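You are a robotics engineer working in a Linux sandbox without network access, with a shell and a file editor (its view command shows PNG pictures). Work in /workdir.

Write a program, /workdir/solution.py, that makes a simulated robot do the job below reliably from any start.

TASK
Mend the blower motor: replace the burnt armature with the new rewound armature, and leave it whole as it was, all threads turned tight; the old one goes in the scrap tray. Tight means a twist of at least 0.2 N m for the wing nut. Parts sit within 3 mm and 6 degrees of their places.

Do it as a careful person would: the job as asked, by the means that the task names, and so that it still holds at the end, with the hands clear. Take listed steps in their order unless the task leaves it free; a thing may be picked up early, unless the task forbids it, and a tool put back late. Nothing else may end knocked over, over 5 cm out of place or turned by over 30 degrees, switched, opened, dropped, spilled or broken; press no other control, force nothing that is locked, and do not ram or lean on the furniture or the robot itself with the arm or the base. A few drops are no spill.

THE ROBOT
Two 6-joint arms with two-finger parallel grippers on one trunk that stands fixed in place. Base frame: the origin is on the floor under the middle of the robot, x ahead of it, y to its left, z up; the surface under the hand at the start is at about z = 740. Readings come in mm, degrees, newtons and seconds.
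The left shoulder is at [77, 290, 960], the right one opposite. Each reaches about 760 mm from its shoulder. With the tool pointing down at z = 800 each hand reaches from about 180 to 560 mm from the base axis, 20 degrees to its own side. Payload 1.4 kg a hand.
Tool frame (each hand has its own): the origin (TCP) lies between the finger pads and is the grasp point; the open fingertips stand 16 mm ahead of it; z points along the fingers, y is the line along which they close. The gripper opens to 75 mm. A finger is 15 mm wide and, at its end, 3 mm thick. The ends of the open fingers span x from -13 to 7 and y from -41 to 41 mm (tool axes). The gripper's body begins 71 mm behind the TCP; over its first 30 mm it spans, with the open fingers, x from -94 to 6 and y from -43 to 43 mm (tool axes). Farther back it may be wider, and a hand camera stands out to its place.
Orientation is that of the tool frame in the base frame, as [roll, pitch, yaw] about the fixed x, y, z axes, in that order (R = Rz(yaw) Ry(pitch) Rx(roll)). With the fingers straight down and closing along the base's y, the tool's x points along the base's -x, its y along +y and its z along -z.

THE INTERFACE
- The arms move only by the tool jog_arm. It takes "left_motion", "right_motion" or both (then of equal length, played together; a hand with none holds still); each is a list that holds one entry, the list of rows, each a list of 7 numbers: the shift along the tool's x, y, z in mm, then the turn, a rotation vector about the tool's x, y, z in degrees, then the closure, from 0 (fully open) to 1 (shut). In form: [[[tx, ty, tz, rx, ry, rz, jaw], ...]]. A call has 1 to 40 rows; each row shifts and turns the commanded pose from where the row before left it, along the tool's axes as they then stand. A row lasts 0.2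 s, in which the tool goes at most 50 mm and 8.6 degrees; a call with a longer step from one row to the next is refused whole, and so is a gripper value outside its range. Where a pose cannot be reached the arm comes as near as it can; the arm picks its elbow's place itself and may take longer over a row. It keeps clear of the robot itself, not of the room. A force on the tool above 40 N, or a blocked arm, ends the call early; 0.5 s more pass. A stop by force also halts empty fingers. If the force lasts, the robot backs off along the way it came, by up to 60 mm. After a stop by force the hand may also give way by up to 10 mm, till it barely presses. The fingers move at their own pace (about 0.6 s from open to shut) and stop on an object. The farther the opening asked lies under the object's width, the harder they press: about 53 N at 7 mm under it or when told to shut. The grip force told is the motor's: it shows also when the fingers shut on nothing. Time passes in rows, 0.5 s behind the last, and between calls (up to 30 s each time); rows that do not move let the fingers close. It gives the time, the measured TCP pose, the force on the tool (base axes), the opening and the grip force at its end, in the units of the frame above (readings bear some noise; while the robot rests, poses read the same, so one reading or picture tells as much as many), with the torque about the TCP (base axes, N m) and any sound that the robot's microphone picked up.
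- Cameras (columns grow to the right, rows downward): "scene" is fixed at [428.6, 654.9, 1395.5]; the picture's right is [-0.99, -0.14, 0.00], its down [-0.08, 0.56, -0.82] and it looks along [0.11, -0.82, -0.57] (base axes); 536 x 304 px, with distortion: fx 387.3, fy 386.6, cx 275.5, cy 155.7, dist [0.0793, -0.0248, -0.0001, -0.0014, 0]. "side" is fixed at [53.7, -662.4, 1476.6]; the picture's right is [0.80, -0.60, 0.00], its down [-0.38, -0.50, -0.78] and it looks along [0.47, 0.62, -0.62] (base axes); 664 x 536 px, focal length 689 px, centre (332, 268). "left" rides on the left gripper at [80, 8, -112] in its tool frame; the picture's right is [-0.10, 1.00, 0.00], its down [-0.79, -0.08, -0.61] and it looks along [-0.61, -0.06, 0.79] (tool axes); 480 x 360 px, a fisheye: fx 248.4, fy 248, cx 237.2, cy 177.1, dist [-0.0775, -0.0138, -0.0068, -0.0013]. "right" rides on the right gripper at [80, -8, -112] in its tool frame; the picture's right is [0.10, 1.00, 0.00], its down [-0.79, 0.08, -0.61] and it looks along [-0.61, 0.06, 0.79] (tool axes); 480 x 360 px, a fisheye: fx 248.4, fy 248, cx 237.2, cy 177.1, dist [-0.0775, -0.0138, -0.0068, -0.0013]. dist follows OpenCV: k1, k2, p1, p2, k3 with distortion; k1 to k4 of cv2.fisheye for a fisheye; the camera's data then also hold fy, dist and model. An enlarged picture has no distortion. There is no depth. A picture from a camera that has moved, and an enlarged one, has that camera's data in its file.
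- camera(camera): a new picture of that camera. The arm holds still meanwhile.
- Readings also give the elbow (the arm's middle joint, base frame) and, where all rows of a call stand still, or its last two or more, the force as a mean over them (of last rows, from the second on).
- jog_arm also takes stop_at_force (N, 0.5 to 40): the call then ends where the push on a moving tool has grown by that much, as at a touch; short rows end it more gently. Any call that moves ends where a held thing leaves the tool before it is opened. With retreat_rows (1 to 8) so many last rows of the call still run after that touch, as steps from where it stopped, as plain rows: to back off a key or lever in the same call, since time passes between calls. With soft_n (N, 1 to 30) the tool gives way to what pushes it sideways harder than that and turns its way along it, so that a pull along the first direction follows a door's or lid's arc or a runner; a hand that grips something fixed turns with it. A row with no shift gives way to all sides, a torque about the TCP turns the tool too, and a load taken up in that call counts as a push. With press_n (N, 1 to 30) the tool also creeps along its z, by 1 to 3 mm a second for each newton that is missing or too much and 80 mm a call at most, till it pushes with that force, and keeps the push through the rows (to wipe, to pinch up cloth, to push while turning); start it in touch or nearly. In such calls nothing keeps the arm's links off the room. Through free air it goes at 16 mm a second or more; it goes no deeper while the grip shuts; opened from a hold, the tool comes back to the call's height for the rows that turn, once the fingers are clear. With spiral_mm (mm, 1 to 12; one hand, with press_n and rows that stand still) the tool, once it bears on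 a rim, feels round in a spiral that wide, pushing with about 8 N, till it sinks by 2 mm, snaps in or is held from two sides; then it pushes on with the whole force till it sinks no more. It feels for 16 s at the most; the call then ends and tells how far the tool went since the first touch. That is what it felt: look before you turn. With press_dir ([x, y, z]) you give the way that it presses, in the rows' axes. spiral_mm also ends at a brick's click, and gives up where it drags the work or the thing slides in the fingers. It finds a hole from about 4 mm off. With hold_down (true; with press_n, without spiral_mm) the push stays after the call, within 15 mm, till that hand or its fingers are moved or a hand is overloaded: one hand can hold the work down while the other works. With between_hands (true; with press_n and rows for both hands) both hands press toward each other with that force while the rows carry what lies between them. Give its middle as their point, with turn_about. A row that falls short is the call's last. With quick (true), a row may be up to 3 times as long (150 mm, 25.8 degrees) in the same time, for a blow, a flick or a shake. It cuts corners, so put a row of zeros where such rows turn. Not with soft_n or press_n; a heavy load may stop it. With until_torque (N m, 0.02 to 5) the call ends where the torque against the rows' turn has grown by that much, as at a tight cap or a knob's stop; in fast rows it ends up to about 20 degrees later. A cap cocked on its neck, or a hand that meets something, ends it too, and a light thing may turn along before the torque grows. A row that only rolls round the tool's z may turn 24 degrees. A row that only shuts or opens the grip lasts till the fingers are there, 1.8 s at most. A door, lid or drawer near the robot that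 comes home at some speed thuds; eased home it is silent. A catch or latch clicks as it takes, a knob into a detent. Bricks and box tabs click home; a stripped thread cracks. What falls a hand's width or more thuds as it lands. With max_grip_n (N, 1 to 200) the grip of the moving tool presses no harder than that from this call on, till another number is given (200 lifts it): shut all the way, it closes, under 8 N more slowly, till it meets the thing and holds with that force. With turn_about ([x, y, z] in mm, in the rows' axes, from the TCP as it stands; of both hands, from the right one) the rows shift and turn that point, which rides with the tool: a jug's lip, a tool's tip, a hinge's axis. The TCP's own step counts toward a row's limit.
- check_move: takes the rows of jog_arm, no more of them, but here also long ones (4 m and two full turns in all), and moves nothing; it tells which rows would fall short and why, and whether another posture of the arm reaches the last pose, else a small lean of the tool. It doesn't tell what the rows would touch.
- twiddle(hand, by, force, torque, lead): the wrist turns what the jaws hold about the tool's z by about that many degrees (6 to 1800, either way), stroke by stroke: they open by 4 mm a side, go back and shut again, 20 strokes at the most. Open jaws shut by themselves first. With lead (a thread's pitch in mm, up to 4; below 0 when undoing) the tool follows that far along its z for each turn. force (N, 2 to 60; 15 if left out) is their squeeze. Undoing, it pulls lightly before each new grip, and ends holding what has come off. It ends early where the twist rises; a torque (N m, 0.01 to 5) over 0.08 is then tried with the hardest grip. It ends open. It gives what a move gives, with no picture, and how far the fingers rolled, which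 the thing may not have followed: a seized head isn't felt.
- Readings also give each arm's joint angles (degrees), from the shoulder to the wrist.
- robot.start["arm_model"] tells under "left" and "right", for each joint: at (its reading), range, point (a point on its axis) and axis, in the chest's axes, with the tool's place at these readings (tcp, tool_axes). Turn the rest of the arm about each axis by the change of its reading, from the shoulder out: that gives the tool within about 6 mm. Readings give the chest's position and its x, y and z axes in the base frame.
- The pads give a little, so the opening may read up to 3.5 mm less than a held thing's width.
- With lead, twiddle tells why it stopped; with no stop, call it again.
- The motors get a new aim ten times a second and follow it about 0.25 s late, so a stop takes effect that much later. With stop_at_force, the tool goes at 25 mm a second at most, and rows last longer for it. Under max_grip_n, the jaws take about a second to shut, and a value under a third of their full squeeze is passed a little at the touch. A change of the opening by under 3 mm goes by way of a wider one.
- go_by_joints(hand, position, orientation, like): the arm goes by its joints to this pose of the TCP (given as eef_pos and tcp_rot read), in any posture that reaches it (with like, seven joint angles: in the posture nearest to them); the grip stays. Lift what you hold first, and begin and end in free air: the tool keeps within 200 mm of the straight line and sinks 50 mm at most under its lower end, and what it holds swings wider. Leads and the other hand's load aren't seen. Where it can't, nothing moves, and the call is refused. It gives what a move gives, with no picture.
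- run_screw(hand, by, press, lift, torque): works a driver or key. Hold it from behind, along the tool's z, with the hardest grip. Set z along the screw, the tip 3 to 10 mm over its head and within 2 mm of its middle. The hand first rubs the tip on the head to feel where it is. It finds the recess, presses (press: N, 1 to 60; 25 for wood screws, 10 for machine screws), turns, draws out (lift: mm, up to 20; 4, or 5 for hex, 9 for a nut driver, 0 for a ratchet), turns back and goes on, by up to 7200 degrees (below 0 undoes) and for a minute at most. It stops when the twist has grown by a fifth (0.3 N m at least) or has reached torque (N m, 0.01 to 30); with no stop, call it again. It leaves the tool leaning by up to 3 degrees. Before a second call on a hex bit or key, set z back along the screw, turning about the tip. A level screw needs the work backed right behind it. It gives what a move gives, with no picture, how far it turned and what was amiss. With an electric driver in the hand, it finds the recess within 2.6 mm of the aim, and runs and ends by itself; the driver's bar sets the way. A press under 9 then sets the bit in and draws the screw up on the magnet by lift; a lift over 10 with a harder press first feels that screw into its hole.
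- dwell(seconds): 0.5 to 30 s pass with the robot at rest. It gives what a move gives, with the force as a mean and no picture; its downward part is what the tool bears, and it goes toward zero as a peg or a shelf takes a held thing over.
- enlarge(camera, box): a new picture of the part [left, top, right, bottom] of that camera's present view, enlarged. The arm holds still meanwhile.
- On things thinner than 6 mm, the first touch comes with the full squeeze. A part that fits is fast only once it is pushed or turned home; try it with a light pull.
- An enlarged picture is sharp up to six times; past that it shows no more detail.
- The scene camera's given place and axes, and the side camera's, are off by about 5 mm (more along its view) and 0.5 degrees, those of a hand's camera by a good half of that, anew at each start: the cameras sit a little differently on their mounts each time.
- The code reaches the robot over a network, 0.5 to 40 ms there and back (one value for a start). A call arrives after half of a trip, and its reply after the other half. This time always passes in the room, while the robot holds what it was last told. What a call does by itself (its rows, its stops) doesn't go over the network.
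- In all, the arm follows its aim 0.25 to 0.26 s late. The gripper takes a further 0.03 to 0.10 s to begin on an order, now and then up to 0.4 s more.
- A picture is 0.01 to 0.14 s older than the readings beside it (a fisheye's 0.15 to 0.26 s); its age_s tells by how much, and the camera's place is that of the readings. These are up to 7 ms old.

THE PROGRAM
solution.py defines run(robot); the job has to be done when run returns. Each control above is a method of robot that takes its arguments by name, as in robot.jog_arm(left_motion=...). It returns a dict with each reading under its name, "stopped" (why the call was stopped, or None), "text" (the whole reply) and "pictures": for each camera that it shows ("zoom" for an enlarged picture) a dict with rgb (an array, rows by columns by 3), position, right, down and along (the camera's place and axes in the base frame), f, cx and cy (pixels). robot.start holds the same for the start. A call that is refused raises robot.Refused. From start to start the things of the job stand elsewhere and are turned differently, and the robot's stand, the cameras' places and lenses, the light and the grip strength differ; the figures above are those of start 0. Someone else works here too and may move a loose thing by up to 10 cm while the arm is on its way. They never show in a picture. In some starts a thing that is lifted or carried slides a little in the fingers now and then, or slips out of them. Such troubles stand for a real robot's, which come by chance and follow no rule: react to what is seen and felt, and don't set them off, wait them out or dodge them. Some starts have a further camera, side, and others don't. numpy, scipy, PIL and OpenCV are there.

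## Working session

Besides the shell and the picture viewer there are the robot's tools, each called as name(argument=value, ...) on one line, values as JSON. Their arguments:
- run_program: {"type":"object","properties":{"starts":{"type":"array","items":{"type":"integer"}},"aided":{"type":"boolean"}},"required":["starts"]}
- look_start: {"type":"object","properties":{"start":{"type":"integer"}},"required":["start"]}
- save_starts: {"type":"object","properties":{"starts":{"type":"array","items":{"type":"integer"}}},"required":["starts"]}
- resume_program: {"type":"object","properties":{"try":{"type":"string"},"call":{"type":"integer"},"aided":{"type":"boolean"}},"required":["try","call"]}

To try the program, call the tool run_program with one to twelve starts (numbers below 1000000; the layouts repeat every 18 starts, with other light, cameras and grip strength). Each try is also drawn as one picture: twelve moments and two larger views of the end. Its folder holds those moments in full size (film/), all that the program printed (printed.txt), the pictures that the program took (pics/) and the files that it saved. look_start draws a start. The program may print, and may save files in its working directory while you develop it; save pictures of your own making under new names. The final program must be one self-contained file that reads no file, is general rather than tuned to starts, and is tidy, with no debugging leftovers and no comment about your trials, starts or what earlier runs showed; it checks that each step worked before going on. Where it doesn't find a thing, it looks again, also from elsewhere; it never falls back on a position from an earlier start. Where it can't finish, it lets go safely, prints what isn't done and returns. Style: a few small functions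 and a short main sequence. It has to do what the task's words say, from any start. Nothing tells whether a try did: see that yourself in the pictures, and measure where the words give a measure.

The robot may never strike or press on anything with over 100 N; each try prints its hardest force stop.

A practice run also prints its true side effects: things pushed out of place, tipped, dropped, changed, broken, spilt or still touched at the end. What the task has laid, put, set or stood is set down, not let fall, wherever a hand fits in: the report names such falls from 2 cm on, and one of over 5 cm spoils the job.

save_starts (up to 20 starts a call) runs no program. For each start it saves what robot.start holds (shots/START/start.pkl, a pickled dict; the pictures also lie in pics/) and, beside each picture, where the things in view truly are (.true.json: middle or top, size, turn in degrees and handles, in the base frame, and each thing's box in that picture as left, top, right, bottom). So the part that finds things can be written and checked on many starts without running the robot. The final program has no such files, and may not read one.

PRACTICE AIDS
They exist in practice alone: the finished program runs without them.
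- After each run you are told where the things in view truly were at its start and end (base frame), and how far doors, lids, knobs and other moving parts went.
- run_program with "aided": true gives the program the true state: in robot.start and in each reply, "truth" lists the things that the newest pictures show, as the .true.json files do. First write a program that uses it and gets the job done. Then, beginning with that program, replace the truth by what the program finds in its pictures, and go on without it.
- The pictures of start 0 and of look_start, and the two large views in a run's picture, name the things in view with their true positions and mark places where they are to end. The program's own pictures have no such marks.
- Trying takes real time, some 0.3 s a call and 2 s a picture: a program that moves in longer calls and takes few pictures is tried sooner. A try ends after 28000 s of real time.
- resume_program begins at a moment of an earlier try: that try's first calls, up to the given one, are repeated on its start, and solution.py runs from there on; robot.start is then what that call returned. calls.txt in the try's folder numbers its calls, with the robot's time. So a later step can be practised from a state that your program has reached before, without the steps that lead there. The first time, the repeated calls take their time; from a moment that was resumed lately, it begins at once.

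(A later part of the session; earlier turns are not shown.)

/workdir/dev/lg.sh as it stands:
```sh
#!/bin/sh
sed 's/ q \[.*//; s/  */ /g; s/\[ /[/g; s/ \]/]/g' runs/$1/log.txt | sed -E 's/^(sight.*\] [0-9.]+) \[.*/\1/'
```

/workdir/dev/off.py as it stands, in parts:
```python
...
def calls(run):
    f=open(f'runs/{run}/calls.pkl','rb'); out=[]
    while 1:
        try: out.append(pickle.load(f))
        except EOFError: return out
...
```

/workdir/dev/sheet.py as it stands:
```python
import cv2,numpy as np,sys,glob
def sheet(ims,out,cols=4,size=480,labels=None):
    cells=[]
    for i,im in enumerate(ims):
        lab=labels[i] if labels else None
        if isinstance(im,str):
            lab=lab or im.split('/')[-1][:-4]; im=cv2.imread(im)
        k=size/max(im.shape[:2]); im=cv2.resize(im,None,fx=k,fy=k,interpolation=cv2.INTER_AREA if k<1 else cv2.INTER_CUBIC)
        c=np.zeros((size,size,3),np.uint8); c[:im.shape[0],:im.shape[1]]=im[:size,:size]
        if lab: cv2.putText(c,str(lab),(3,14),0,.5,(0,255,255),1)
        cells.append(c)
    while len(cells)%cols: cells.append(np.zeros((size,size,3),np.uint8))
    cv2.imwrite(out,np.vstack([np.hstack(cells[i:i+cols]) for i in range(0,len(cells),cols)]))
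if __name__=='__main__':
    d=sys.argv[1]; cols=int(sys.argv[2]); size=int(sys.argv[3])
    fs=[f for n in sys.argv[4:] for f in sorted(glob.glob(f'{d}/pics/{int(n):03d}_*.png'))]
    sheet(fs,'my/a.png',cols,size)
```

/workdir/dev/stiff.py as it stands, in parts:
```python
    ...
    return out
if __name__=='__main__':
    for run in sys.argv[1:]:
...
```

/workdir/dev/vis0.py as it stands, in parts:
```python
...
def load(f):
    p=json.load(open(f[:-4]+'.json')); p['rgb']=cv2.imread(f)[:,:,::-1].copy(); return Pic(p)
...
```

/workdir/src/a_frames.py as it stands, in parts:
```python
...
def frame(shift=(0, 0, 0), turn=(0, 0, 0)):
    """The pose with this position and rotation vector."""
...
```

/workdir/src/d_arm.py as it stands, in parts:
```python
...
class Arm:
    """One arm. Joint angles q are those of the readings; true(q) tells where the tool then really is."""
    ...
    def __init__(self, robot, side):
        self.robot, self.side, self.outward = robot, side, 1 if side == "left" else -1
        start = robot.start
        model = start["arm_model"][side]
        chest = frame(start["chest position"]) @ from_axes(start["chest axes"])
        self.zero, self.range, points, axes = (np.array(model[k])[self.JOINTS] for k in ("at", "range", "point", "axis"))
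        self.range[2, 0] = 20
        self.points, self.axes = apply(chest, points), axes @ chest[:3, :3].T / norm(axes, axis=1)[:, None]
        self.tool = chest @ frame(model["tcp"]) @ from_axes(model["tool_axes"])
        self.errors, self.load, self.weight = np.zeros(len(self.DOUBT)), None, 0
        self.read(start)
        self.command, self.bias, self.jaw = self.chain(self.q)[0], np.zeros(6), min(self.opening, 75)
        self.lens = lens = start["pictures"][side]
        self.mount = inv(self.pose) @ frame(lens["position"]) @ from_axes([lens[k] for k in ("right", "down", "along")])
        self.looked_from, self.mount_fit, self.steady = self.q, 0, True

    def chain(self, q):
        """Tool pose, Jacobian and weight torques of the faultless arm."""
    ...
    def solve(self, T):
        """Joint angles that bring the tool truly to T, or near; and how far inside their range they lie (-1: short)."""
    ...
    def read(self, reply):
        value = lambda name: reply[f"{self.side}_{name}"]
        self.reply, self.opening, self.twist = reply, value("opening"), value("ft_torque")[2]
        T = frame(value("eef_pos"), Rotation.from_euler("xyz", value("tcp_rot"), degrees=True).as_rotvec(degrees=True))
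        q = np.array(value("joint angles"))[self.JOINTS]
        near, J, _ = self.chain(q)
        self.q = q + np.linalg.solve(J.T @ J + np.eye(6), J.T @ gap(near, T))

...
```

run_program(starts=[39,40,42,46,49,52])

```text
start 39: the program ran to its end; ended at 646 s after 364 calls; force stops 0; side effects: none; picture: runs/035_start39/film.png
truly, at the start (base frame, mm): rewound armature middle [549.0, 120.0, 796.0], turned 142.0 degrees; brush bridge middle [447.0, 170.0, 831.0], turned -90.0 degrees; wing nut middle [447.0, 216.0, 848.0], turned -90.0 degrees; wing nut middle [447.0, 124.0, 848.0], turned -90.0 degrees; burnt armature middle [447.0, 170.0, 806.0], turned -90.0 degrees; scrap top [465.0, -250.0, 744.0], turned -90.0 degrees; scrap tray middle [465.0, -250.0, 755.0], turned -90.0 degrees
truly, at the end (base frame, mm): rewound armature middle [447.0, 170.0, 806.0], turned 146.0 degrees; brush bridge middle [447.0, 171.0, 831.0], turned -90.0 degrees; wing nut middle [297.0, 183.0, 749.0], turned -77.0 degrees; wing nut middle [340.0, 221.0, 749.0], turned -77.0 degrees; burnt armature middle [473.0, -231.0, 767.0], turned 75.0 degrees; scrap top [465.0, -250.0, 744.0], turned -90.0 degrees; scrap tray middle [465.0, -250.0, 755.0], turned -90.0 degrees
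Trouble: no way to take up a wing nut.
Trouble: no way to take up a wing nut.
Trouble: no way to take up a wing nut.
Trouble: no way to take up a wing nut.
Trouble: no way to take up a wing nut.
Not done: tighten the first wing nut; tighten the second wing nut.

start 40: the program ran to its end; ended at 1318 s after 733 calls; force stops 0; side effects: none; picture: runs/035_start40/film.png
truly, at the start (base frame, mm): rewound armature middle [591.0, 6.0, 796.0], turned -89.0 degrees; brush bridge middle [497.0, 70.0, 831.0], turned -90.0 degrees; wing nut middle [497.0, 116.0, 848.0], turned -90.0 degrees; wing nut middle [497.0, 24.0, 848.0], turned -90.0 degrees; burnt armature middle [497.0, 70.0, 806.0], turned -90.0 degrees; scrap top [515.0, -350.0, 744.0], turned -90.0 degrees
truly, at the end (base frame, mm): rewound armature middle [497.0, 70.0, 806.0], turned -91.0 degrees; brush bridge middle [497.0, 70.0, 831.0], turned -90.0 degrees; wing nut middle [497.0, 116.0, 848.0], turned -165.0 degrees; wing nut middle [497.0, 24.0, 848.0], turned -126.0 degrees; burnt armature middle [524.0, -339.0, 767.0], turned -24.0 degrees; scrap top [515.0, -350.0, 744.0], turned -90.0 degrees; scrap tray middle [515.0, -350.0, 755.0], turned -90.0 degrees
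The motor is mended.

start 42: the program ran to its end; ended at 1149 s after 604 calls; force stops 0; side effects: none; picture: runs/035_start42/film.png
truly, at the start (base frame, mm): rewound armature middle [515.0, 36.0, 796.0], turned -153.0 degrees; brush bridge middle [497.0, 170.0, 831.0], turned -90.0 degrees; wing nut middle [497.0, 216.0, 848.0], turned -90.0 degrees; wing nut middle [497.0, 124.0, 848.0], turned -90.0 degrees; burnt armature middle [497.0, 170.0, 806.0], turned -90.0 degrees; scrap top [515.0, -250.0, 744.0], turned -90.0 degrees; scrap tray middle [515.0, -250.0, 755.0], turned -90.0 degrees
truly, at the end (base frame, mm): rewound armature middle [497.0, 170.0, 806.0], turned -157.0 degrees; brush bridge middle [496.0, 170.0, 831.0], turned -90.0 degrees; wing nut middle [497.0, 216.0, 848.0], turned -122.0 degrees; wing nut middle [497.0, 124.0, 848.0], turned -125.0 degrees; burnt armature middle [525.0, -233.0, 767.0], turned -21.0 degrees; scrap top [515.0, -250.0, 744.0], turned -90.0 degrees; scrap tray middle [515.0, -250.0, 755.0], turned -90.0 degrees
The motor is mended.

start 46: the program ran to its end; ended at 1178 s after 600 calls; force stops 1, the hardest at 40 N; side effects: none; picture: runs/035_start46/film.png
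truly, at the start (base frame, mm): rewound armature middle [425.0, 126.0, 796.0], turned -35.0 degrees; brush bridge middle [497.0, 220.0, 831.0], turned -90.0 degrees; wing nut middle [497.0, 266.0, 848.0], turned -90.0 degrees; wing nut middle [497.0, 174.0, 848.0], turned -90.0 degrees; burnt armature middle [497.0, 220.0, 806.0], turned -90.0 degrees; scrap top [515.0, -200.0, 744.0], turned -90.0 degrees; scrap tray middle [515.0, -200.0, 755.0], turned -90.0 degrees
truly, at the end (base frame, mm): rewound armature middle [497.0, 220.0, 806.0], turned -38.0 degrees; brush bridge middle [497.0, 220.0, 831.0], turned -90.0 degrees; wing nut middle [497.0, 266.0, 848.0], turned -128.0 degrees; wing nut middle [497.0, 174.0, 848.0], turned -152.0 degrees; burnt armature middle [513.0, -172.0, 770.0], turned -101.0 degrees; scrap top [515.0, -200.0, 744.0], turned -90.0 degrees; scrap tray middle [515.0, -200.0, 755.0], turned -90.0 degrees
Trouble: the left arm was stopped: stopped in row 2 (left hand): the arm was blocked; the commanded pose is now the measured one.
Trouble: the left arm cannot follow a path.
Trouble: the left arm was stopped: stopped in row 13 (left hand): the arm was blocked; the commanded pose is now the measured one.
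Trouble: the left arm was stopped: stopped in row 5 (left hand): the force on the tool passed its limit at 40 N (the readings are from after the stop); the commanded pose is now the measured one.
The motor is mended.

start 49: the program ran to its end; ended at 1181 s after 633 calls; force stops 0; side effects: none; picture: runs/035_start49/film.png
truly, at the start (base frame, mm): rewound armature middle [484.0, 92.0, 796.0], turned -54.0 degrees; brush bridge middle [497.0, 220.0, 831.0], turned -90.0 degrees; wing nut middle [497.0, 266.0, 848.0], turned -90.0 degrees; wing nut middle [497.0, 174.0, 848.0], turned -90.0 degrees; burnt armature middle [497.0, 220.0, 806.0], turned -90.0 degrees; scrap top [515.0, -200.0, 744.0], turned -90.0 degrees; scrap tray middle [515.0, -200.0, 755.0], turned -90.0 degrees
truly, at the end (base frame, mm): rewound armature middle [497.0, 220.0, 806.0], turned -55.0 degrees; brush bridge middle [498.0, 220.0, 831.0], turned -90.0 degrees; wing nut middle [497.0, 266.0, 848.0], turned -128.0 degrees; wing nut middle [497.0, 174.0, 848.0], turned -110.0 degrees; burnt armature middle [510.0, -186.0, 767.0], turned 23.0 degrees; scrap top [515.0, -200.0, 744.0], turned -90.0 degrees; scrap tray middle [515.0, -200.0, 755.0], turned -90.0 degrees
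The motor is mended.

start 52: the program ran to its end; ended at 1120 s after 568 calls; force stops 0; side effects: none; picture: runs/035_start52/film.png
truly, at the start (base frame, mm): rewound armature middle [349.0, 164.0, 796.0], turned -117.0 degrees; brush bridge middle [447.0, 270.0, 831.0], turned -90.0 degrees; wing nut middle [447.0, 316.0, 848.0], turned -90.0 degrees; wing nut middle [447.0, 224.0, 848.0], turned -90.0 degrees; burnt armature middle [447.0, 270.0, 806.0], turned -90.0 degrees; scrap top [465.0, -150.0, 744.0], turned -90.0 degrees; scrap tray middle [465.0, -150.0, 755.0], turned -90.0 degrees; leaflet middle [640.0, 191.0, 873.0], turned -95.0 degrees
truly, at the end (base frame, mm): rewound armature middle [447.0, 270.0, 806.0], turned -123.0 degrees; brush bridge middle [447.0, 269.0, 831.0], turned -90.0 degrees; wing nut middle [447.0, 316.0, 848.0], turned -123.0 degrees; wing nut middle [447.0, 224.0, 848.0], turned -126.0 degrees; burnt armature middle [476.0, -127.0, 767.0], turned -22.0 degrees; scrap top [465.0, -150.0, 744.0], turned -90.0 degrees; scrap tray middle [465.0, -150.0, 755.0], turned -90.0 degrees; leaflet middle [640.0, 191.0, 873.0], turned -95.0 degrees
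The motor is mended.
```

```bash
cd /workdir; grep -h sway runs/035_*/log.txt | head -30; echo; sh dev/lg.sh 035_start46 | grep -n -B14 -A3 "TROUBLE" | cut -c1-170 | head -120
```

```text
  sway [ 0.06 -0.04 -0.13  0.2   0.05  0.02]
  sway [-0.1   0.04 -0.01  0.01  0.04 -0.04]
  sway [ 0.09  0.06 -0.    0.01  0.    0.06]
  sway [-0.14  0.07 -0.05 -0.07 -0.05 -0.07]
  sway [ 0.09 -0.06  0.03  0.06  0.06  0.04]
  sway [ 0.1  -0.05  0.05  0.01  0.05  0.  ]
  sway [ 0.03  0.07 -0.08  0.09  0.07  0.02]
  sway [-0.01  0.01  0.13  0.04 -0.03  0.01]
  sway [ 0.03  0.02 -0.01 -0.12  0.05 -0.04]
  sway [-0.15 -0.09  0.06  0.05 -0.06 -0.02]
  sway [ 0.1   0.02 -0.13  0.18  0.05  0.1 ]
  sway [ 0.09 -0.01  0.01  0.01  0.12  0.04]
  sway [ 0.14 -0.03  0.21 -0.21  0.06  0.02]

105-travel left [438.14 218.03 888.73] level 926 spare 2.7 [25. 22.67]
106-sight motor [1.05 -0.26 -1.69 0.32 -0.03 0.08] 0.8
107-refine burnt armature [0.43 0.06 -0.7 0.06 0.82 1.01] 0.76 place [0.43 0.06 9.31 0.05 0.82 1.01]
108-sight motor [0.45 2.41 -0.12 0.05 -0.03 0.35] 0.83
109-refine burnt armature [0.4 0.02 -0.3 -0.17 0.69 -2.93] 0.8 place [0.83 0.09 9. -0.08 1.52 -1.92]
110-#232 472s at grip at [471.21 217. 852.92] [0.58 -0.91 -0.31 -0.17 0.07 -0.08] F [0.8, 0.0, 0.2] M [-0.02, 0.03, 0.03] o 36.5 0.1
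111-#233 474s shut at [470.78 216.93 852.7] [0.15 -0.98 -0.53 -0.08 0.21 -0.05] F [-1.6, 0.4, 0.1] M [0.03, -0.05, -0.02] o 7.3 59.9
112-#234 478s lifted at [473.78 215.67 917.33] [2.99 -1.26 -0.37 -0. -0.49 -0.12] F [0.9, -0.1, -5.4] M [-0.04, -0.04, -0.01] o 7.3 60.4
113-refine burnt armature [-1.12 -1. 0.31 0.03 -1.42 -0.65] 0.57 place [60.44 0.19 83.59 0.84 -141.62 -0.04]
114-lower burnt armature tool z [0.26 -0.58 -0.77] y [-0.55 0.57 -0.61] axis [0.29 0.81 0.5]
115-travel left [499.69 -166.76 828.39] level 978 spare 1.0 [15.65 19.84]
116- !! 239 jog_arm ['stops so far: 1', 'stopped in row 2 (left hand): the arm was blocked; the commanded pose is now the measured one']
117- !! 240 dwell ['stops so far: 1']
118-#240 492s STOPPED stopped in row 2 (left hand): the arm was blocked; the commanded pose is now the measured one at [482.88 -139.28 870.29] F [7.7, -5.7, -4.0] M [0.16
119:TROUBLE 240 the left arm was stopped: stopped in row 2 (left hand): the arm was blocked; the commanded pose is now the measured one
120-DUMP trouble240.pkl 240
121- !! 241 jog_arm ['stops so far: 1']
122-travel left [380. 90. 990.] level 970 spare 5.0 [25. 25.]
--
126-sight motor [0.53 -0.05 -0.04 -0.3 0.04 -0.16] 0.85
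127-sight scrap tray [-0.39 -0.73 -0.48 0.14 -0.19 0.] 0.74
128-sight wing nut [0.23 0.4 -0.07 0.01 -0.06 -0.15] 0.79
129-sight wing nut [-0.24 0.38 -0.06 0.01 0.02 -0.16] 0.86
130-lower burnt armature tool z [0.26 -0.58 -0.77] y [-0.55 0.57 -0.61] axis [0.29 0.81 0.5]
131-travel left [499.94 -166.77 828.39] level 970 spare 2.0 [25. 19.85]
132- !! 252 jog_arm ['stops so far: 1']
133- !! 253 jog_arm ['stops so far: 1']
134- !! 254 dwell ['stops so far: 1']
135- sway [-0.01 0.01 0.13 0.04 -0.03 0.01]
136- !! 255 dwell ['stops so far: 1']
137-sight scrap tray [2.88 -3.88 2.7 -0.36 -0.24 -0.4] 0.67
138-refine burnt armature [-0.31 -2.03 -1.56 8.12 -8.45 9.08] 0.86 place [38.22 -0.14 98.57 0.9 -156.44 -0.16]
139- aim [-2.44 1.72 16.72 8.2 -8.45 9.62]
140:TROUBLE 256 the left arm cannot follow a path
141-DUMP trouble256.pkl 256
142- !! 257 jog_arm ['stops so far: 1']
143-travel left [380. 90. 990.] level 980 spare 2.0 [7.34 25.]
144- !! 258 jog_arm ['stops so far: 2', 'stopped in row 13 (left hand): the arm was blocked; the commanded pose is now the measured one']
145- !! 259 dwell ['stops so far: 2']
146-#259 522s STOPPED stopped in row 13 (left hand): the arm was blocked; the commanded pose is now the measured one at [494.64 -150.8 955.62] F [2.0, -1.5, -2.5] M [0.17
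147:TROUBLE 259 the left arm was stopped: stopped in row 13 (left hand): the arm was blocked; the commanded pose is now the measured one
148-DUMP trouble259.pkl 259
149- !! 260 jog_arm ['stops so far: 2']
150-travel left [380. 90. 990.] level 980 spare 5.0 [25. 25.]
151- !! 261 jog_arm ['stops so far: 2']
152- !! 262 jog_arm ['stops so far: 3, the hardest at 40 N', 'stopped in row 5 (left hand): the force on the tool passed its limit at 40 N (the readings are from after th
153- !! 263 dwell ['stops so far: 3, the hardest at 40 N']
154-#263 527s STOPPED stopped in row 5 (left hand): the force on the tool passed its limit at 40 N (the readings are from after the stop); the commanded pose is now the m
155:TROUBLE 263 the left arm was stopped: stopped in row 5 (left hand): the force on the tool passed its limit at 40 N (the readings are from after the stop); the command
156-DUMP trouble263.pkl 263
157- !! 264 jog_arm ['stops so far: 3, the hardest at 40 N']
158-travel left [380. 90. 990.] level 980 spare 2.0 [16.71 25.]
```

```bash
cd /workdir; sh dev/lg.sh 035_start39 | grep -n "wrench\|plan\|lower\|TROUBLE" | cut -c1-170 | head -40
```

```text
37:wrench left 5 180 -25.0 20
51:lower wing nut tool z [0.07 0.02 -1.] y [-0.26 0.97 0.] axis [-0. -0. 1.]
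60:wrench left 5 180 -15.0 20
75:lower wing nut tool z [0.06 0.02 -1.] y [-0.27 0.96 -0.] axis [0. -0. 1.]
84:plan brush bridge ('left', 25, 'lean', 10)
94:lower brush bridge tool z [0.18 -0.05 -0.98] y [0.26 0.97 -0.] axis [0. 0. 1.]
103:plan burnt armature ('right', 20, 'lean', 40)
120:lower burnt armature tool z [0.28 -0.58 -0.77] y [-0.54 0.57 -0.62] axis [0.28 0.82 0.5]
140:plan new armature ('left', 24, 'lean', 20)
154:lower new armature tool z [0.33 -0.01 -0.94] y [-0.01 1. -0.01] axis [0. 0. 1.]
168:plan brush bridge ('left', 25, 'lean', 10)
176:lower brush bridge tool z [0.17 -0. -0.99] y [-0.01 1. -0.01] axis [0. 0. 1.]
190:wrench left 5 180 -25.0 19
191:plan wing nut None
192:TROUBLE 327 no way to take up a wing nut
198:wrench left 5 180 -25.0 19
199:plan wing nut None
200:TROUBLE 336 no way to take up a wing nut
206:wrench left 5 180 -25.0 19
207:plan wing nut None
208:TROUBLE 345 no way to take up a wing nut
214:wrench left 5 180 -25.0 19
215:plan wing nut None
216:TROUBLE 354 no way to take up a wing nut
222:wrench left 5 180 -25.0 19
223:plan wing nut None
224:TROUBLE 363 no way to take up a wing nut
```

```bash
cd /workdir; export PYTHONPATH=$PYTHONPATH:dev; cat > /tmp/a.py <<'E'
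from off import *
C=calls('035_start46')
for i in range(235,272):
    n,kw,r=C[i]
    if n=='enlarge': continue
    rows=len(kw['left_motion'][0]) if 'left_motion' in kw else 0
    print(i+1,n,rows,r.get('t'),r.get('left_eef_pos'),r.get('left_tcp_rot'),r.get('left_joint angles'),r.get('left_force'),r.get('left_ft_torque'), r.get('left_elbow'), (r.get('stopped') or '')[:50])
print(C[238][2]['text']); print(np.array(C[238][1]['left_motion'][0]))
E
python3 /tmp/a.py; ls runs/035_start46/film
```

```text
237 jog_arm 9 482.1 [501.9, 214.7, 994.9] [-179.4, 45.9, 179.1] [13.1, 8.5, 0.0, 101.3, 24.9, 98.2, 8.6] [-0.8, -1.0, -4.9] [-0.07, -0.06, 0.03] [118.1, 287.1, 1221.0] 
238 jog_arm 36 489.9 [515.8, -166.2, 950.0] [-137.7, -7.1, -142.6] [38.2, 63.6, 0.0, 29.8, 46.0, 75.1, 83.9] [-22.1, 16.5, -15.6] [0.19, -0.1, 0.05] [262.0, 140.8, 1077.0] 
239 jog_arm 14 490.7 [503.6, -149.3, 890.9] [-147.3, -7.0, -140.5] [38.2, 66.3, 0.0, 32.5, 49.9, 77.6, 83.3] [3.6, -2.5, -4.5] [0.2, 0.0, 0.0] [266.0, 138.1, 1066.0] stopped in row 2 (left hand): the arm was blocked;
240 dwell 0 492.2 [505.2, -150.8, 886.0] [-147.3, -7.0, -140.5] [38.2, 67.5, 0.0, 31.3, 49.9, 77.6, 83.3] [7.7, -5.7, -4.0] [0.16, -0.02, 0.0] [267.1, 137.1, 1061.0] 
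241 jog_arm 0 493.2 [504.6, -150.5, 883.4] [-147.5, -7.0, -140.5] [38.2, 67.5, 0.0, 31.8, 49.7, 77.6, 83.3] [7.5, -6.0, -3.9] [0.17, -0.02, 0.02] [267.1, 137.1, 1061.0] 
242 jog_arm 10 495.8 [504.7, -149.8, 1023.2] [-135.6, -4.0, -141.7] [38.3, 55.4, 0.0, 29.2, 52.1, 77.9, 83.1] [-6.0, 5.0, -5.8] [0.16, -0.09, -0.02] [245.9, 153.0, 1110.0] 
243 jog_arm 25 501.4 [404.8, 75.1, 1001.2] [-176.6, 16.6, -179.0] [32.4, 25.5, 0.0, 67.8, 70.9, 96.2, 32.0] [0.2, 1.1, -3.5] [-0.04, -0.13, 0.02] [172.9, 228.1, 1198.0] 
244 dwell 0 502.4 [404.8, 75.1, 1001.3] [-176.6, 16.6, -179.0] [32.4, 25.5, 0.0, 67.8, 70.9, 96.2, 32.0] [-0.5, -0.1, -5.1] [-0.04, -0.08, -0.05] [172.9, 228.1, 1198.0] 
252 jog_arm 25 509.5 [520.3, -172.9, 1012.1] [-129.6, -4.8, -144.3] [38.3, 59.3, 0.0, 28.8, 43.0, 74.7, 83.3] [-5.9, 5.0, -6.4] [0.15, -0.11, 0.03] [254.0, 146.9, 1095.0] 
253 jog_arm 13 512.6 [522.6, -177.5, 850.8] [-134.6, -6.6, -144.0] [38.4, 66.6, 0.0, 48.6, 21.3, 74.4, 83.4] [5.2, -4.8, -4.4] [0.17, -0.05, 0.03] [266.1, 137.0, 1064.9] 
254 dwell 0 513.7 [522.1, -177.1, 849.7] [-134.8, -6.7, -144.0] [38.4, 66.6, 0.0, 48.7, 21.3, 74.4, 83.4] [4.9, -3.8, -3.8] [0.19, -0.02, 0.03] [266.1, 137.0, 1064.9] 
255 dwell 0 514.7 [522.1, -177.0, 849.6] [-134.8, -6.7, -144.0] [38.4, 66.5, 0.0, 48.7, 21.3, 74.4, 83.4] [5.0, -2.8, -4.1] [0.2, -0.03, 0.05] [265.2, 137.0, 1065.0] 
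257 jog_arm 0 516.2 [522.0, -177.0, 849.6] [-134.8, -6.7, -144.0] [38.4, 66.5, 0.0, 48.7, 21.3, 74.4, 83.4] [5.8, -4.0, -5.4] [0.15, -0.03, 0.04] [265.2, 137.0, 1065.0] 
258 jog_arm 13 520.0 [516.7, -164.3, 979.3] [-135.1, -4.3, -143.1] [38.3, 60.3, 0.0, 30.5, 45.7, 76.6, 82.4] [0.3, -0.7, -1.7] [0.15, -0.02, 0.04] [255.9, 144.8, 1091.0] stopped in row 13 (left hand): the arm was blocked
259 dwell 0 521.5 [516.7, -164.2, 978.8] [-135.1, -4.3, -143.1] [38.3, 60.3, 0.0, 30.6, 45.7, 76.6, 82.4] [2.0, -1.5, -2.5] [0.17, -0.03, 0.03] [255.9, 144.8, 1091.0] 
260 jog_arm 0 522.4 [516.7, -164.2, 978.6] [-135.2, -4.3, -143.1] [38.3, 60.3, 0.0, 30.6, 45.7, 76.6, 82.4] [1.3, -1.1, -1.4] [0.16, -0.06, 0.02] [255.9, 144.8, 1091.0] 
261 jog_arm 4 524.0 [511.8, -159.8, 969.3] [-138.0, -5.0, -142.9] [38.3, 61.9, 0.0, 28.0, 49.6, 76.7, 82.3] [-21.1, 16.8, -13.4] [0.12, -0.13, 0.02] [258.0, 143.0, 1084.1] 
262 jog_arm 25 525.5 [496.0, -135.2, 908.3] [-149.5, -3.7, -142.5] [38.2, 64.3, 0.0, 30.6, 56.1, 79.7, 79.4] [4.5, -3.6, -2.0] [0.18, -0.01, -0.01] [263.0, 140.0, 1074.0] stopped in row 5 (left hand): the force on the too
263 dwell 0 527.0 [495.5, -134.6, 889.7] [-151.0, -4.0, -142.4] [38.2, 66.0, 0.0, 30.9, 55.5, 79.7, 79.4] [7.5, -5.7, -3.3] [0.14, -0.01, -0.01] [265.0, 138.0, 1067.0] 
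264 jog_arm 0 527.9 [495.7, -134.8, 889.9] [-150.9, -4.0, -142.4] [38.2, 66.0, 0.0, 30.9, 55.4, 79.7, 79.4] [7.7, -6.3, -3.6] [0.16, -0.02, 0.0] [265.0, 138.0, 1067.0] 
265 jog_arm 10 530.6 [495.9, -134.4, 1009.0] [-140.9, -0.9, -142.7] [38.3, 56.0, 0.0, 27.3, 58.6, 80.3, 79.3] [5.5, -5.5, -2.3] [0.18, 0.01, -0.05] [246.9, 152.1, 1108.1] 
266 jog_arm 24 535.9 [406.4, 72.1, 1004.7] [-176.3, 17.4, -179.3] [32.7, 25.5, 0.0, 67.1, 70.7, 96.4, 31.9] [0.4, -0.4, -4.4] [0.02, -0.08, 0.03] [172.8, 227.9, 1198.0] 
267 dwell 0 537.0 [406.4, 72.1, 1004.7] [-176.3, 17.4, -179.3] [32.7, 25.5, 0.0, 67.1, 70.7, 96.4, 31.9] [0.8, -1.0, -4.8] [-0.01, -0.07, -0.02] [172.8, 227.9, 1198.0] 
t: 490.7
left_eef_pos: [503.6, -149.3, 890.9]
left_tcp_rot: [-147.3, -7.0, -140.5]
left_force: [3.6, -2.5, -4.5]
left_ft_torque: [0.2, 0.0, 0.0]
left_opening: 7.3
left_grasp_force: 59.9
left_joint angles: [38.2, 66.3, 0.0, 32.5, 49.9, 77.6, 83.3]
left_elbow: [266.0, 138.1, 1066.0]
right_eef_pos: [283.9, -294.8, 1020.8]
right_tcp_rot: [176.9, 13.4, 178.3]
right_force: [0.1, 0.0, -0.1]
right_ft_torque: [0.01, 0.02, -0.01]
right_opening: 75.1
right_grasp_force: 0.0
right_joint angles: [-1.0, -12.5, 0.0, 105.5, 73.5, 87.0, 0.7]
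right_elbow: [23.0, -299.1, 1217.9]
left joints allow a turn about the tool's z of: [10.0, -30.0]
chest position: [-0.0, -0.2, 960.0]
chest axes: [[1.0, 0.0, -0.0001], [0.0, 1.0, 0.0001], [0.0001, -0.0001, 1.0]]
stops so far: 1
stopped in row 2 (left hand): the arm was blocked; the commanded pose is now the measured one
[[ -2.97  38.15  21.75  -5.44   0.56  -1.35   1.  ]
 [  1.71  -7.46  -2.69   1.39   0.14   0.55   1.  ]
 [  2.7  -11.77  -4.24   2.19   0.21   0.87   1.  ]
 [ -3.4   26.36  20.98  -2.47   0.41  -0.75   1.  ]
 [ -2.93  17.9   14.67  -1.2    0.16  -0.38   1.  ]
 [ -1.14   4.42   4.81   1.23  -0.13   0.41   1.  ]
 [ -4.41  27.4   21.72  -1.23   0.13  -0.41   1.  ]
 [ -2.39  13.72  11.43  -0.01   0.    -0.     1.  ]
 [ -1.94  10.54   9.11  -0.     0.    -0.     1.  ]
 [ -1.16   6.84   5.59  -0.     0.    -0.     1.  ]
 [ -0.38   2.37   1.88  -0.     0.    -0.     1.  ]
 [ -0.     0.    -0.    -0.     0.     0.     1.  ]
 [ -1.71  -8.31  -5.12   0.65  -0.45  -0.2    1.  ]
 [  0.     0.    -0.     0.     0.    -0.     1.  ]]
00_0s.png
01_41s.png
02_88s.png
03_132s.png
04_191s.png
05_268s.png
06_415s.png
07_576s.png
08_714s.png
09_839s.png
10_1037s.png
11_1178s.png
```

View /workdir/runs/035_start46/film.png

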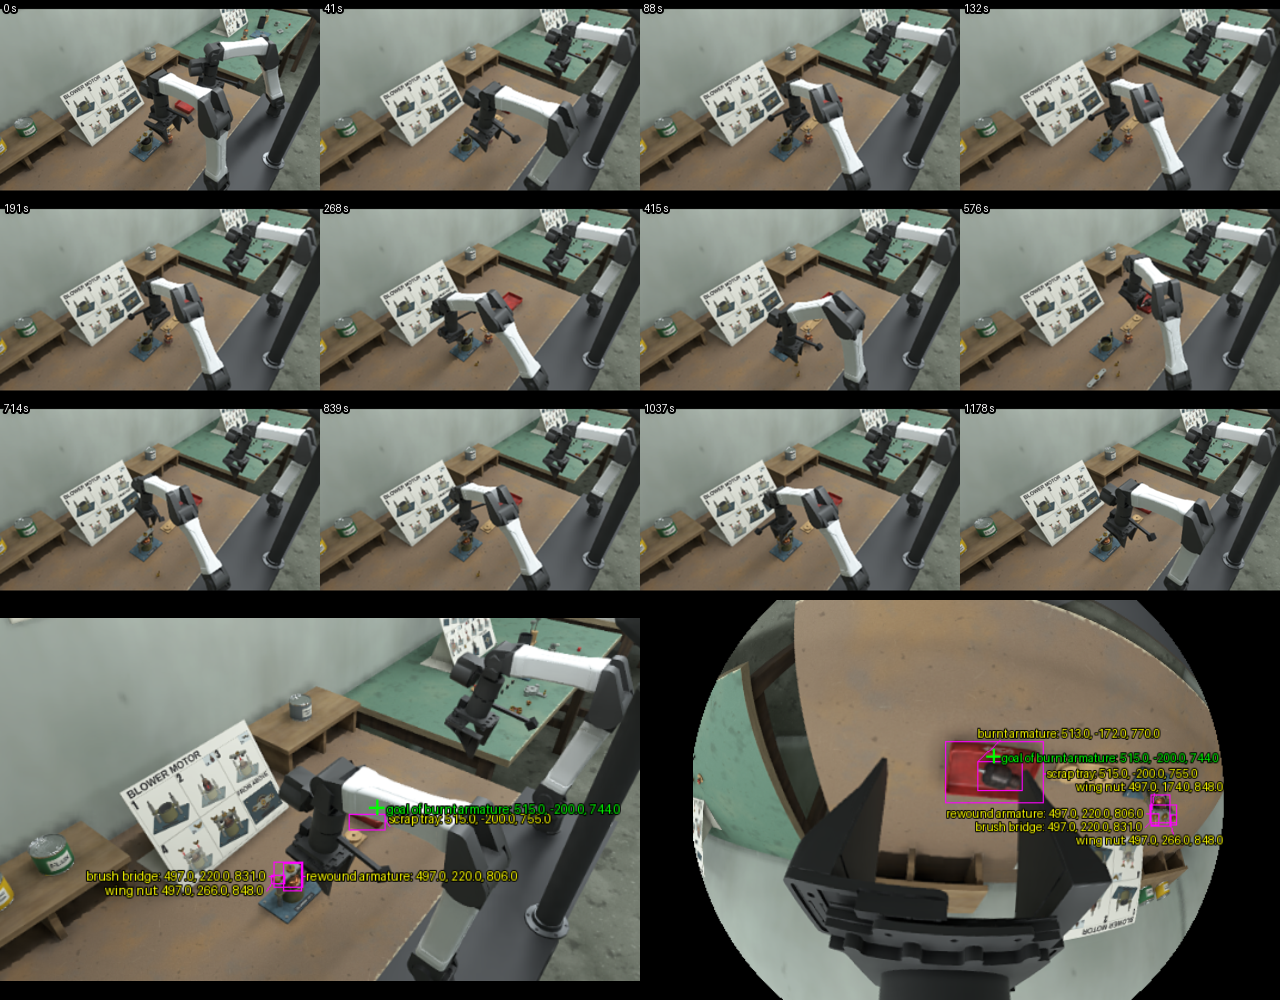

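```bash
cd /workdir; export PYTHONPATH=$PYTHONPATH:dev; cat > /tmp/a.py <<'E'
from off import *
def replay(run,side):
    st=pickle.load(open(f'runs/{run}/start0.pkl','rb'))
    for p in st['pictures'].values(): p['rgb']=np.zeros(p['rgb'],np.uint8)
    class R: start=st
    A=Arm(R,side); A.range[2,0]=-10; cmd=A.command; out=[]
    for i,(n,kw,r) in enumerate(calls(run)):
        if n=='enlarge': continue
        A.read(r); P=[]
        for row in kw.get(side+'_motion',[[]])[0]:
            cmd=cmd@frame(row[:3],row[3:6]); P.append(cmd)
        if r['stopped'] or (n=='dwell' and out[-1][3]['stopped']): cmd=A.chain(A.q)[0]
        out.append((i+1,np.array(P),A.q.copy(),r))
    return A,out
if __name__=='__main__':
  A,out=replay('035_start46','left')
  print(A.range, A.zero)
  for e in range(0,45,4):
    q=np.array([38,60,e,45,75,83.]); T,J,_=A.chain(q); print(e,round(np.linalg.det(J),2),end='; ')
  print()
  for i,P,q,r in out:
    if i in (237,238,239,252,253,258,261,262):
        Q=A.solve(P)[0]; print(i,'measured',q,r['stopped']); print(np.c_[Q,P[:,:3,3]][-14:].round(1))
E
cp /tmp/a.py dev/replay.py; python3 /tmp/a.py
```

```text
[[-148.  173.]
 [ -88.  118.]
 [ -10.  175.]
 [ -88.   88.]
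 [   2.  178.]
 [-118.  118.]] [ 9.21  4.68 92.86 82.33 89.69  9.22]
0 -40.86; 4 -29.72; 8 -17.9; 12 -5.57; 16 7.14; 20 20.06; 24 33.02; 28 45.86; 32 58.42; 36 70.52; 40 82.03; 44 92.79; 
237 measured [ 13.1    8.57 101.28  24.84  98.17   8.57] None
[[  13.     8.5  110.3    9.4   98.3    8.4  515.7  212.8  973.3]
 [  13.     7.8  108.5   11.8   98.3    8.4  515.4  212.9  984.4]
 [  13.     6.9  106.    15.2   98.3    8.4  514.2  213.1  999.7]
 [  13.     6.4  103.2   18.6   98.3    8.4  513.7  213.2 1014.8]
 [  13.     6.   101.1   21.1   98.3    8.4  512.9  213.4 1025.9]
 [  13.     5.9  100.3   22.    98.3    8.4  512.5  213.5 1030. ]
 [  13.     5.9  100.3   22.    98.3    8.4  512.5  213.5 1030. ]
 [  13.     6.5  100.7   21.6   98.3    8.4  512.9  213.4 1022.9]
 [  13.     6.5  100.7   21.6   98.3    8.4  512.9  213.4 1022.9]]
238 measured [38.15 63.6  29.78 45.98 75.13 83.87] None
[[  33.    47.2   42.7   35.8   77.5   69.   550.1 -109.4 1054.7]
 [  34.    49.1   39.9   36.4   76.5   71.8  546.  -123.4 1054.7]
 [  34.9   50.9   37.3   37.    75.7   74.5  541.7 -136.  1054.5]
 [  35.7   52.6   35.    37.6   74.9   76.9  537.5 -147.1 1054.2]
 [  36.4   54.    32.9   38.1   74.2   79.   533.4 -156.8 1053.8]
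 [  37.    55.2   31.1   38.5   73.6   80.8  529.7 -165.  1053.4]
 [  37.5   71.8   -2.1   55.1   73.1   82.3  526.5 -171.6 1053. ]
 [  37.9   71.5   -1.    54.2   72.7   83.5  523.9 -176.8 1052.7]
 [  38.2   71.3   -0.1   53.5   72.4   84.4  522.  -180.5 1052.4]
 [  38.4   71.1    0.4   53.1   72.2   84.9  520.8 -182.7 1052.3]
 [  38.4   71.1    0.5   53.    72.1   85.   520.4 -183.5 1052.2]
 [  38.4   71.1    0.5   53.    72.1   85.   520.4 -183.5 1052.2]
 [  38.3   70.9    0.1   53.1   72.4   84.7  521.8 -181.5 1057. ]
 [  38.3   70.9    0.1   53.1   72.4   84.7  521.8 -181.5 1057. ]]
239 measured [38.23 66.34 32.49 49.88 77.59 83.3 ] stopped in row 2 (left hand): the arm was blocked; the commanded pose is now the measured one
[[  38.3   74.5   -0.7   56.    72.4   84.4  519.8 -180.4 1013. ]
 [  38.4   73.9   -0.2   54.6   72.2   84.3  520.5 -182.9 1020.7]
 [  38.5   72.9    0.5   52.6   71.9   84.2  521.4 -186.6 1032.9]
 [  38.6   77.3   -2.1   53.5   71.7   84.2  522.8 -188.7  999.2]
 [  38.6   62.3   33.1   34.5   71.7   84.1  523.6 -189.5  975.9]
 [  38.6   60.5   39.    29.1   71.7   84.1  524.5 -190.2  969.3]
 [  38.6   62.1   42.9   24.8   71.7   84.1  525.4 -190.9  934.1]
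 [  38.6   62.8   45.7   21.4   71.7   84.1  525.9 -191.3  916.1]
 [  38.6   63.7   47.2   19.    71.7   84.1  526.5 -191.8  902.1]
 [  38.6   64.3   48.1   17.5   71.7   84.1  526.7 -191.9  893.2]
 [  38.6   64.5   48.4   17.    71.7   84.1  526.7 -192.   890.1]
 [  38.6   64.5   48.4   17.    71.7   84.1  526.7 -192.   890.1]
 [  38.4   63.8   48.    17.4   72.    84.5  529.7 -191.3  899.5]
 [  38.4   63.8   48.    17.4   72.    84.5  529.7 -191.3  899.5]]
252 measured [38.28 59.32 28.81 43.01 74.7  83.27] None
[[  36.6   50.9   36.8   58.7   84.6   62.1  493.6  -89.6  988.2]
 [  36.9   53.5   33.7   56.7   82.9   65.6  500.8 -107.1  988.9]
 [  37.3   56.    30.7   54.9   81.3   69.   506.9 -123.1  989.8]
 [  37.6   58.5   27.7   53.2   79.8   72.1  511.8 -137.6  990.8]
 [  37.9   60.8   24.8   51.8   78.4   75.   515.6 -150.2  991.9]
 [  38.2   63.    21.9   50.8   77.2   77.5  518.5 -161.   992.9]
 [  38.4   70.     8.8   55.3   76.2   79.7  520.6 -169.7  993.8]
 [  38.6   68.7   12.6   51.7   75.4   81.4  522.  -176.5  994.5]
 [  38.7   68.6   13.7   49.8   74.8   82.7  522.9 -181.3  995.1]
 [  38.8   68.8   13.8   49.    74.4   83.4  523.4 -184.2  995.4]
 [  38.8   68.9   13.8   48.7   74.3   83.7  523.6 -185.2  995.5]
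 [  38.8   68.9   13.8   48.7   74.3   83.7  523.6 -185.2  995.5]
 [  38.7   68.4   13.8   49.4   74.6   83.4  523.8 -182.4  998.1]
 [  38.7   68.4   13.8   49.4   74.6   83.4  523.8 -182.4  998.1]]
253 measured [38.4  66.56 48.55 21.28 74.39 83.42] None
[[  38.7   68.1   13.8   49.6   74.6   83.4  523.3 -181.6 1001.8]
 [  38.8   69.4   13.6   49.9   74.3   83.7  521.7 -183.3  987.6]
 [  38.8   74.1    8.    52.8   74.    83.7  520.6 -183.3  965.4]
 [  38.7   66.6   28.8   41.2   73.9   83.7  520.2 -181.6  936.7]
 [  38.6   64.6   35.4   36.    73.8   83.6  520.5 -181.4  926.8]
 [  38.5   63.8   42.3   30.    73.7   83.5  520.  -179.8  903.7]
 [  38.4   64.9   47.3   25.1   73.7   83.5  517.9 -176.2  868.2]
 [  38.3   65.6   49.8   22.    73.6   83.4  517.4 -175.   851.6]
 [  38.3   66.1   51.3   20.    73.6   83.4  516.9 -174.   840.9]
 [  38.3   66.3   51.8   19.3   73.6   83.4  516.7 -173.6  837.3]
 [  38.3   66.3   51.8   19.3   73.6   83.4  516.7 -173.6  837.3]
 [  38.2   65.8   51.1   19.8   73.9   83.   520.1 -173.6  846.1]
 [  38.2   65.8   51.1   19.8   73.9   83.   520.1 -173.6  846.1]]
258 measured [38.33 60.33 30.49 45.68 76.61 82.39] stopped in row 13 (left hand): the arm was blocked; the commanded pose is now the measured one
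[[  38.2   65.1   49.8   20.8   74.1   82.9  522.9 -175.5  859.7]
 [  38.2   64.6   48.3   22.8   74.1   83.   523.1 -176.2  870.4]
 [  38.3   63.9   45.9   25.9   74.2   83.   523.1 -177.1  887. ]
 [  38.4   63.8   41.4   30.5   74.2   83.1  523.3 -178.4  907.9]
 [  38.4   65.5   35.3   36.1   74.3   83.2  522.8 -178.4  916.4]
 [  38.5   66.7   27.8   41.9   74.3   83.2  523.  -179.8  941. ]
 [  38.7   71.2   11.2   50.9   74.5   83.3  523.4 -182.1  980.2]
 [  38.8   68.2   13.8   49.3   74.6   83.3  523.2 -182.9 1001.2]
 [  38.8   66.2   15.5   48.3   74.6   83.3  522.8 -183.2 1014.7]
 [  38.8   65.4   16.2   47.9   74.7   83.3  522.6 -183.2 1019.4]
 [  38.8   65.4   16.2   47.9   74.7   83.3  522.6 -183.2 1019.4]
 [  38.8   67.5   13.8   49.    74.6   83.3  523.4 -183.3 1010. ]
 [  38.8   67.5   13.8   49.    74.6   83.3  523.4 -183.3 1010. ]]
261 measured [38.3  61.87 28.02 49.65 76.66 82.28] None
[[  38.4   70.3    6.8   58.9   76.7   82.4  516.5 -164.8  995.9]
 [  38.4   70.3    6.8   58.9   76.7   82.4  516.5 -164.8  995.9]
 [  38.4   69.6    7.4   58.4   76.7   82.4  516.7 -165.2 1001.1]
 [  38.4   69.6    7.4   58.4   76.7   82.4  516.7 -165.2 1001.1]]
262 measured [38.2  64.34 30.56 56.01 79.69 79.41] stopped in row 5 (left hand): the force on the tool passed its limit at 40 N (the readings are from after the stop); the commanded pose is now the measured one
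[[  35.4   44.    43.    66.7   89.4   54.1  468.8  -36.1  995.6]
 [  35.    41.5   46.2   68.4   91.    50.6  459.2  -17.5  995.5]
 [  34.6   39.2   49.2   70.1   92.5   47.2  449.2    0.6  995.8]
 [  34.3   36.9   52.1   71.8   94.    44.   439.4   17.9  996.4]
 [  34.    34.9   54.6   73.2   95.3   41.2  429.9   33.8  997.2]
 [  33.8   33.1   56.9   74.6   96.5   38.6  421.3   47.9  998.3]
 [  33.6   31.6   58.8   75.7   97.5   36.5  413.7   60.   999.4]
 [  33.4   30.4   60.4   76.6   98.3   34.7  407.6   69.6 1000.3]
 [  33.3   29.5   61.5   77.3   98.8   33.5  403.    76.7 1001.1]
 [  33.2   29.    62.2   77.7   99.2   32.7  400.2   80.9 1001.6]
 [  33.2   28.8   62.4   77.8   99.3   32.5  399.2   82.4 1001.8]
 [  33.2   28.8   62.4   77.8   99.3   32.5  399.2   82.4 1001.8]
 [  33.3   29.4   62.1   77.3   99.    32.8  401.3   78.8  999.3]
 [  33.3   29.4   62.1   77.3   99.    32.8  401.3   78.8  999.3]]
```

```bash
cd /workdir; export PYTHONPATH=$PYTHONPATH:dev; python3 - <<'E'
from off import *
C=calls('035_start46')
rows=C[237][1]['left_motion'][0]
open('solution.py','w').write(f'''
import numpy as np
ROWS={rows!r}
def run(robot):
    def show(tag,r): print(tag,r["t"],r["left_eef_pos"],r["left_joint angles"],r["left_force"],r["stopped"] or "")
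    show("start",robot.start)
    for i in range(0,20,10): show(f"rows to {{i+10}}",robot.jog_arm(left_motion=[ROWS[i:i+10]]))
    for i in range(20,36,2): show(f"rows to {{i+2}}",robot.jog_arm(left_motion=[ROWS[i:i+2]]))
    for i in range(8): show("dwell",robot.dwell(seconds=.5))
''')
E
```

```text
(no output)
```

resume_program(try="035_start46", call=237)

```text
start 46: the program ran to its end; ended at 504 s after 18 calls; force stops 0; side effects: bl old is still touched; picture: runs/036_start46/film.png
truly, at the start (base frame, mm): rewound armature middle [425.0, 126.0, 796.0], turned -35.0 degrees; brush bridge middle [497.0, 220.0, 831.0], turned -90.0 degrees; wing nut middle [497.0, 266.0, 848.0], turned -90.0 degrees; wing nut middle [497.0, 174.0, 848.0], turned -90.0 degrees; burnt armature middle [497.0, 220.0, 806.0], turned -90.0 degrees; scrap top [515.0, -200.0, 744.0], turned -90.0 degrees; scrap tray middle [515.0, -200.0, 755.0], turned -90.0 degrees
truly, at the end (base frame, mm): rewound armature middle [425.0, 126.0, 796.0], turned -35.0 degrees; brush bridge middle [405.0, 386.0, 756.0], turned -90.0 degrees; wing nut middle [346.0, 308.0, 749.0], turned -76.0 degrees; wing nut middle [388.0, 268.0, 749.0], turned -91.0 degrees; burnt armature middle [505.0, -167.0, 889.0], turned -42.0 degrees; scrap top [515.0, -200.0, 744.0], turned -90.0 degrees; scrap tray middle [515.0, -200.0, 755.0], turned -90.0 degrees; leaflet middle [824.0, 180.0, 873.0], turned -88.0 degrees
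start 482.1 [501.8, 214.6, 994.9] [13.1, 8.5, 0.0, 101.3, 24.9, 98.2, 8.6] [-1.0, 0.4, -4.3] 
rows to 10 484.6 [534.2, 138.4, 1010.6] [18.0, 18.2, 0.0, 86.6, 28.9, 93.4, 23.3] [-4.2, 1.3, -7.0] 
rows to 20 487.2 [557.1, -49.7, 1021.8] [29.6, 42.1, 0.0, 52.7, 37.0, 82.6, 57.8] [-2.1, 0.8, -4.3] 
rows to 22 488.1 [553.0, -83.9, 1020.9] [31.9, 47.1, 0.0, 45.4, 39.2, 80.8, 64.5] [-2.0, 1.3, -5.1] 
rows to 24 489.3 [546.5, -113.7, 1018.0] [33.9, 52.0, 0.0, 38.1, 41.6, 79.0, 70.3] [-4.5, 2.1, -5.0] 
rows to 26 490.2 [538.2, -137.0, 1014.8] [35.6, 55.3, 0.0, 33.8, 42.7, 77.6, 75.4] [-6.7, 5.6, -7.1] 
rows to 28 491.2 [533.5, -156.2, 1026.1] [36.8, 58.6, 0.0, 26.9, 44.3, 76.2, 79.1] [-6.1, 3.6, -5.1] 
rows to 30 492.6 [517.6, -151.7, 949.7] [37.7, 63.5, 0.0, 27.8, 50.3, 77.8, 81.1] [2.4, -2.3, -1.3] stopped in row 2 (left hand): the arm was blocked; the commanded pose is now the measured one
rows to 32 493.6 [518.8, -155.8, 941.2] [37.9, 63.5, 0.0, 30.1, 47.8, 77.8, 82.3] [-6.6, 5.2, -6.6] 
rows to 34 494.5 [517.7, -156.0, 941.2] [38.0, 63.5, 0.0, 30.0, 48.0, 77.8, 82.3] [-3.4, 1.7, -4.2] 
rows to 36 495.4 [518.2, -156.2, 945.0] [38.0, 63.4, 0.0, 29.4, 48.3, 77.8, 82.3] [-1.0, 0.4, -4.6] 
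dwell 496.5 [518.2, -156.3, 945.1] [38.0, 63.5, 0.0, 29.4, 48.3, 77.8, 82.3] [-1.5, -0.2, -4.3] 
dwell 497.5 [518.2, -156.3, 945.1] [38.0, 63.5, 0.0, 29.4, 48.3, 77.8, 82.3] [-0.9, 0.7, -4.4] 
dwell 498.6 [518.2, -156.4, 945.2] [38.0, 63.5, 0.0, 29.4, 48.3, 77.8, 82.3] [-1.0, 0.4, -4.1] 
dwell 499.6 [518.2, -156.4, 945.2] [38.0, 63.5, 0.0, 29.4, 48.3, 77.8, 82.3] [-1.1, 0.8, -4.2] 
dwell 500.6 [518.2, -156.5, 945.3] [38.0, 63.5, 0.0, 29.4, 48.3, 77.8, 82.3] [-1.1, -0.3, -4.1] 
dwell 501.6 [518.1, -156.5, 945.3] [38.0, 63.5, 0.0, 29.4, 48.3, 77.8, 82.3] [-1.3, -0.2, -4.6] 
dwell 502.7 [518.1, -156.5, 945.4] [38.0, 63.5, 0.0, 29.3, 48.3, 77.8, 82.3] [-0.5, 1.4, -3.5] 
dwell 503.7 [518.1, -156.6, 945.4] [38.0, 63.5, 0.0, 29.3, 48.3, 77.8, 82.3] [-0.5, -0.1, -4.3]
```

```bash
cd /workdir; export PYTHONPATH=$PYTHONPATH:dev; python3 - <<'E'
from off import *
C=calls('035_start46')
rows=C[237][1]['left_motion'][0]
open('solution.py','w').write(f'''
import numpy as np
ROWS={rows!r}
def run(robot):
    def show(tag,r): print(tag,r["t"],r["left_eef_pos"],r["left_joint angles"],r["left_force"],r["stopped"] or "", [l for l in r["text"].split("\\n") if not l.startswith(("t:","left_","right","chest"))])
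    print(robot.check_move(left_motion=[ROWS])["text"])
    show("all",robot.jog_arm(left_motion=[ROWS]))
    for i in range(8): show("dwell",robot.dwell(seconds=.5))
    for i in range(3): show("still",robot.jog_arm(left_motion=[[[0]*6+[1]]*2]))
''')
E
```

```text
(no output)
```

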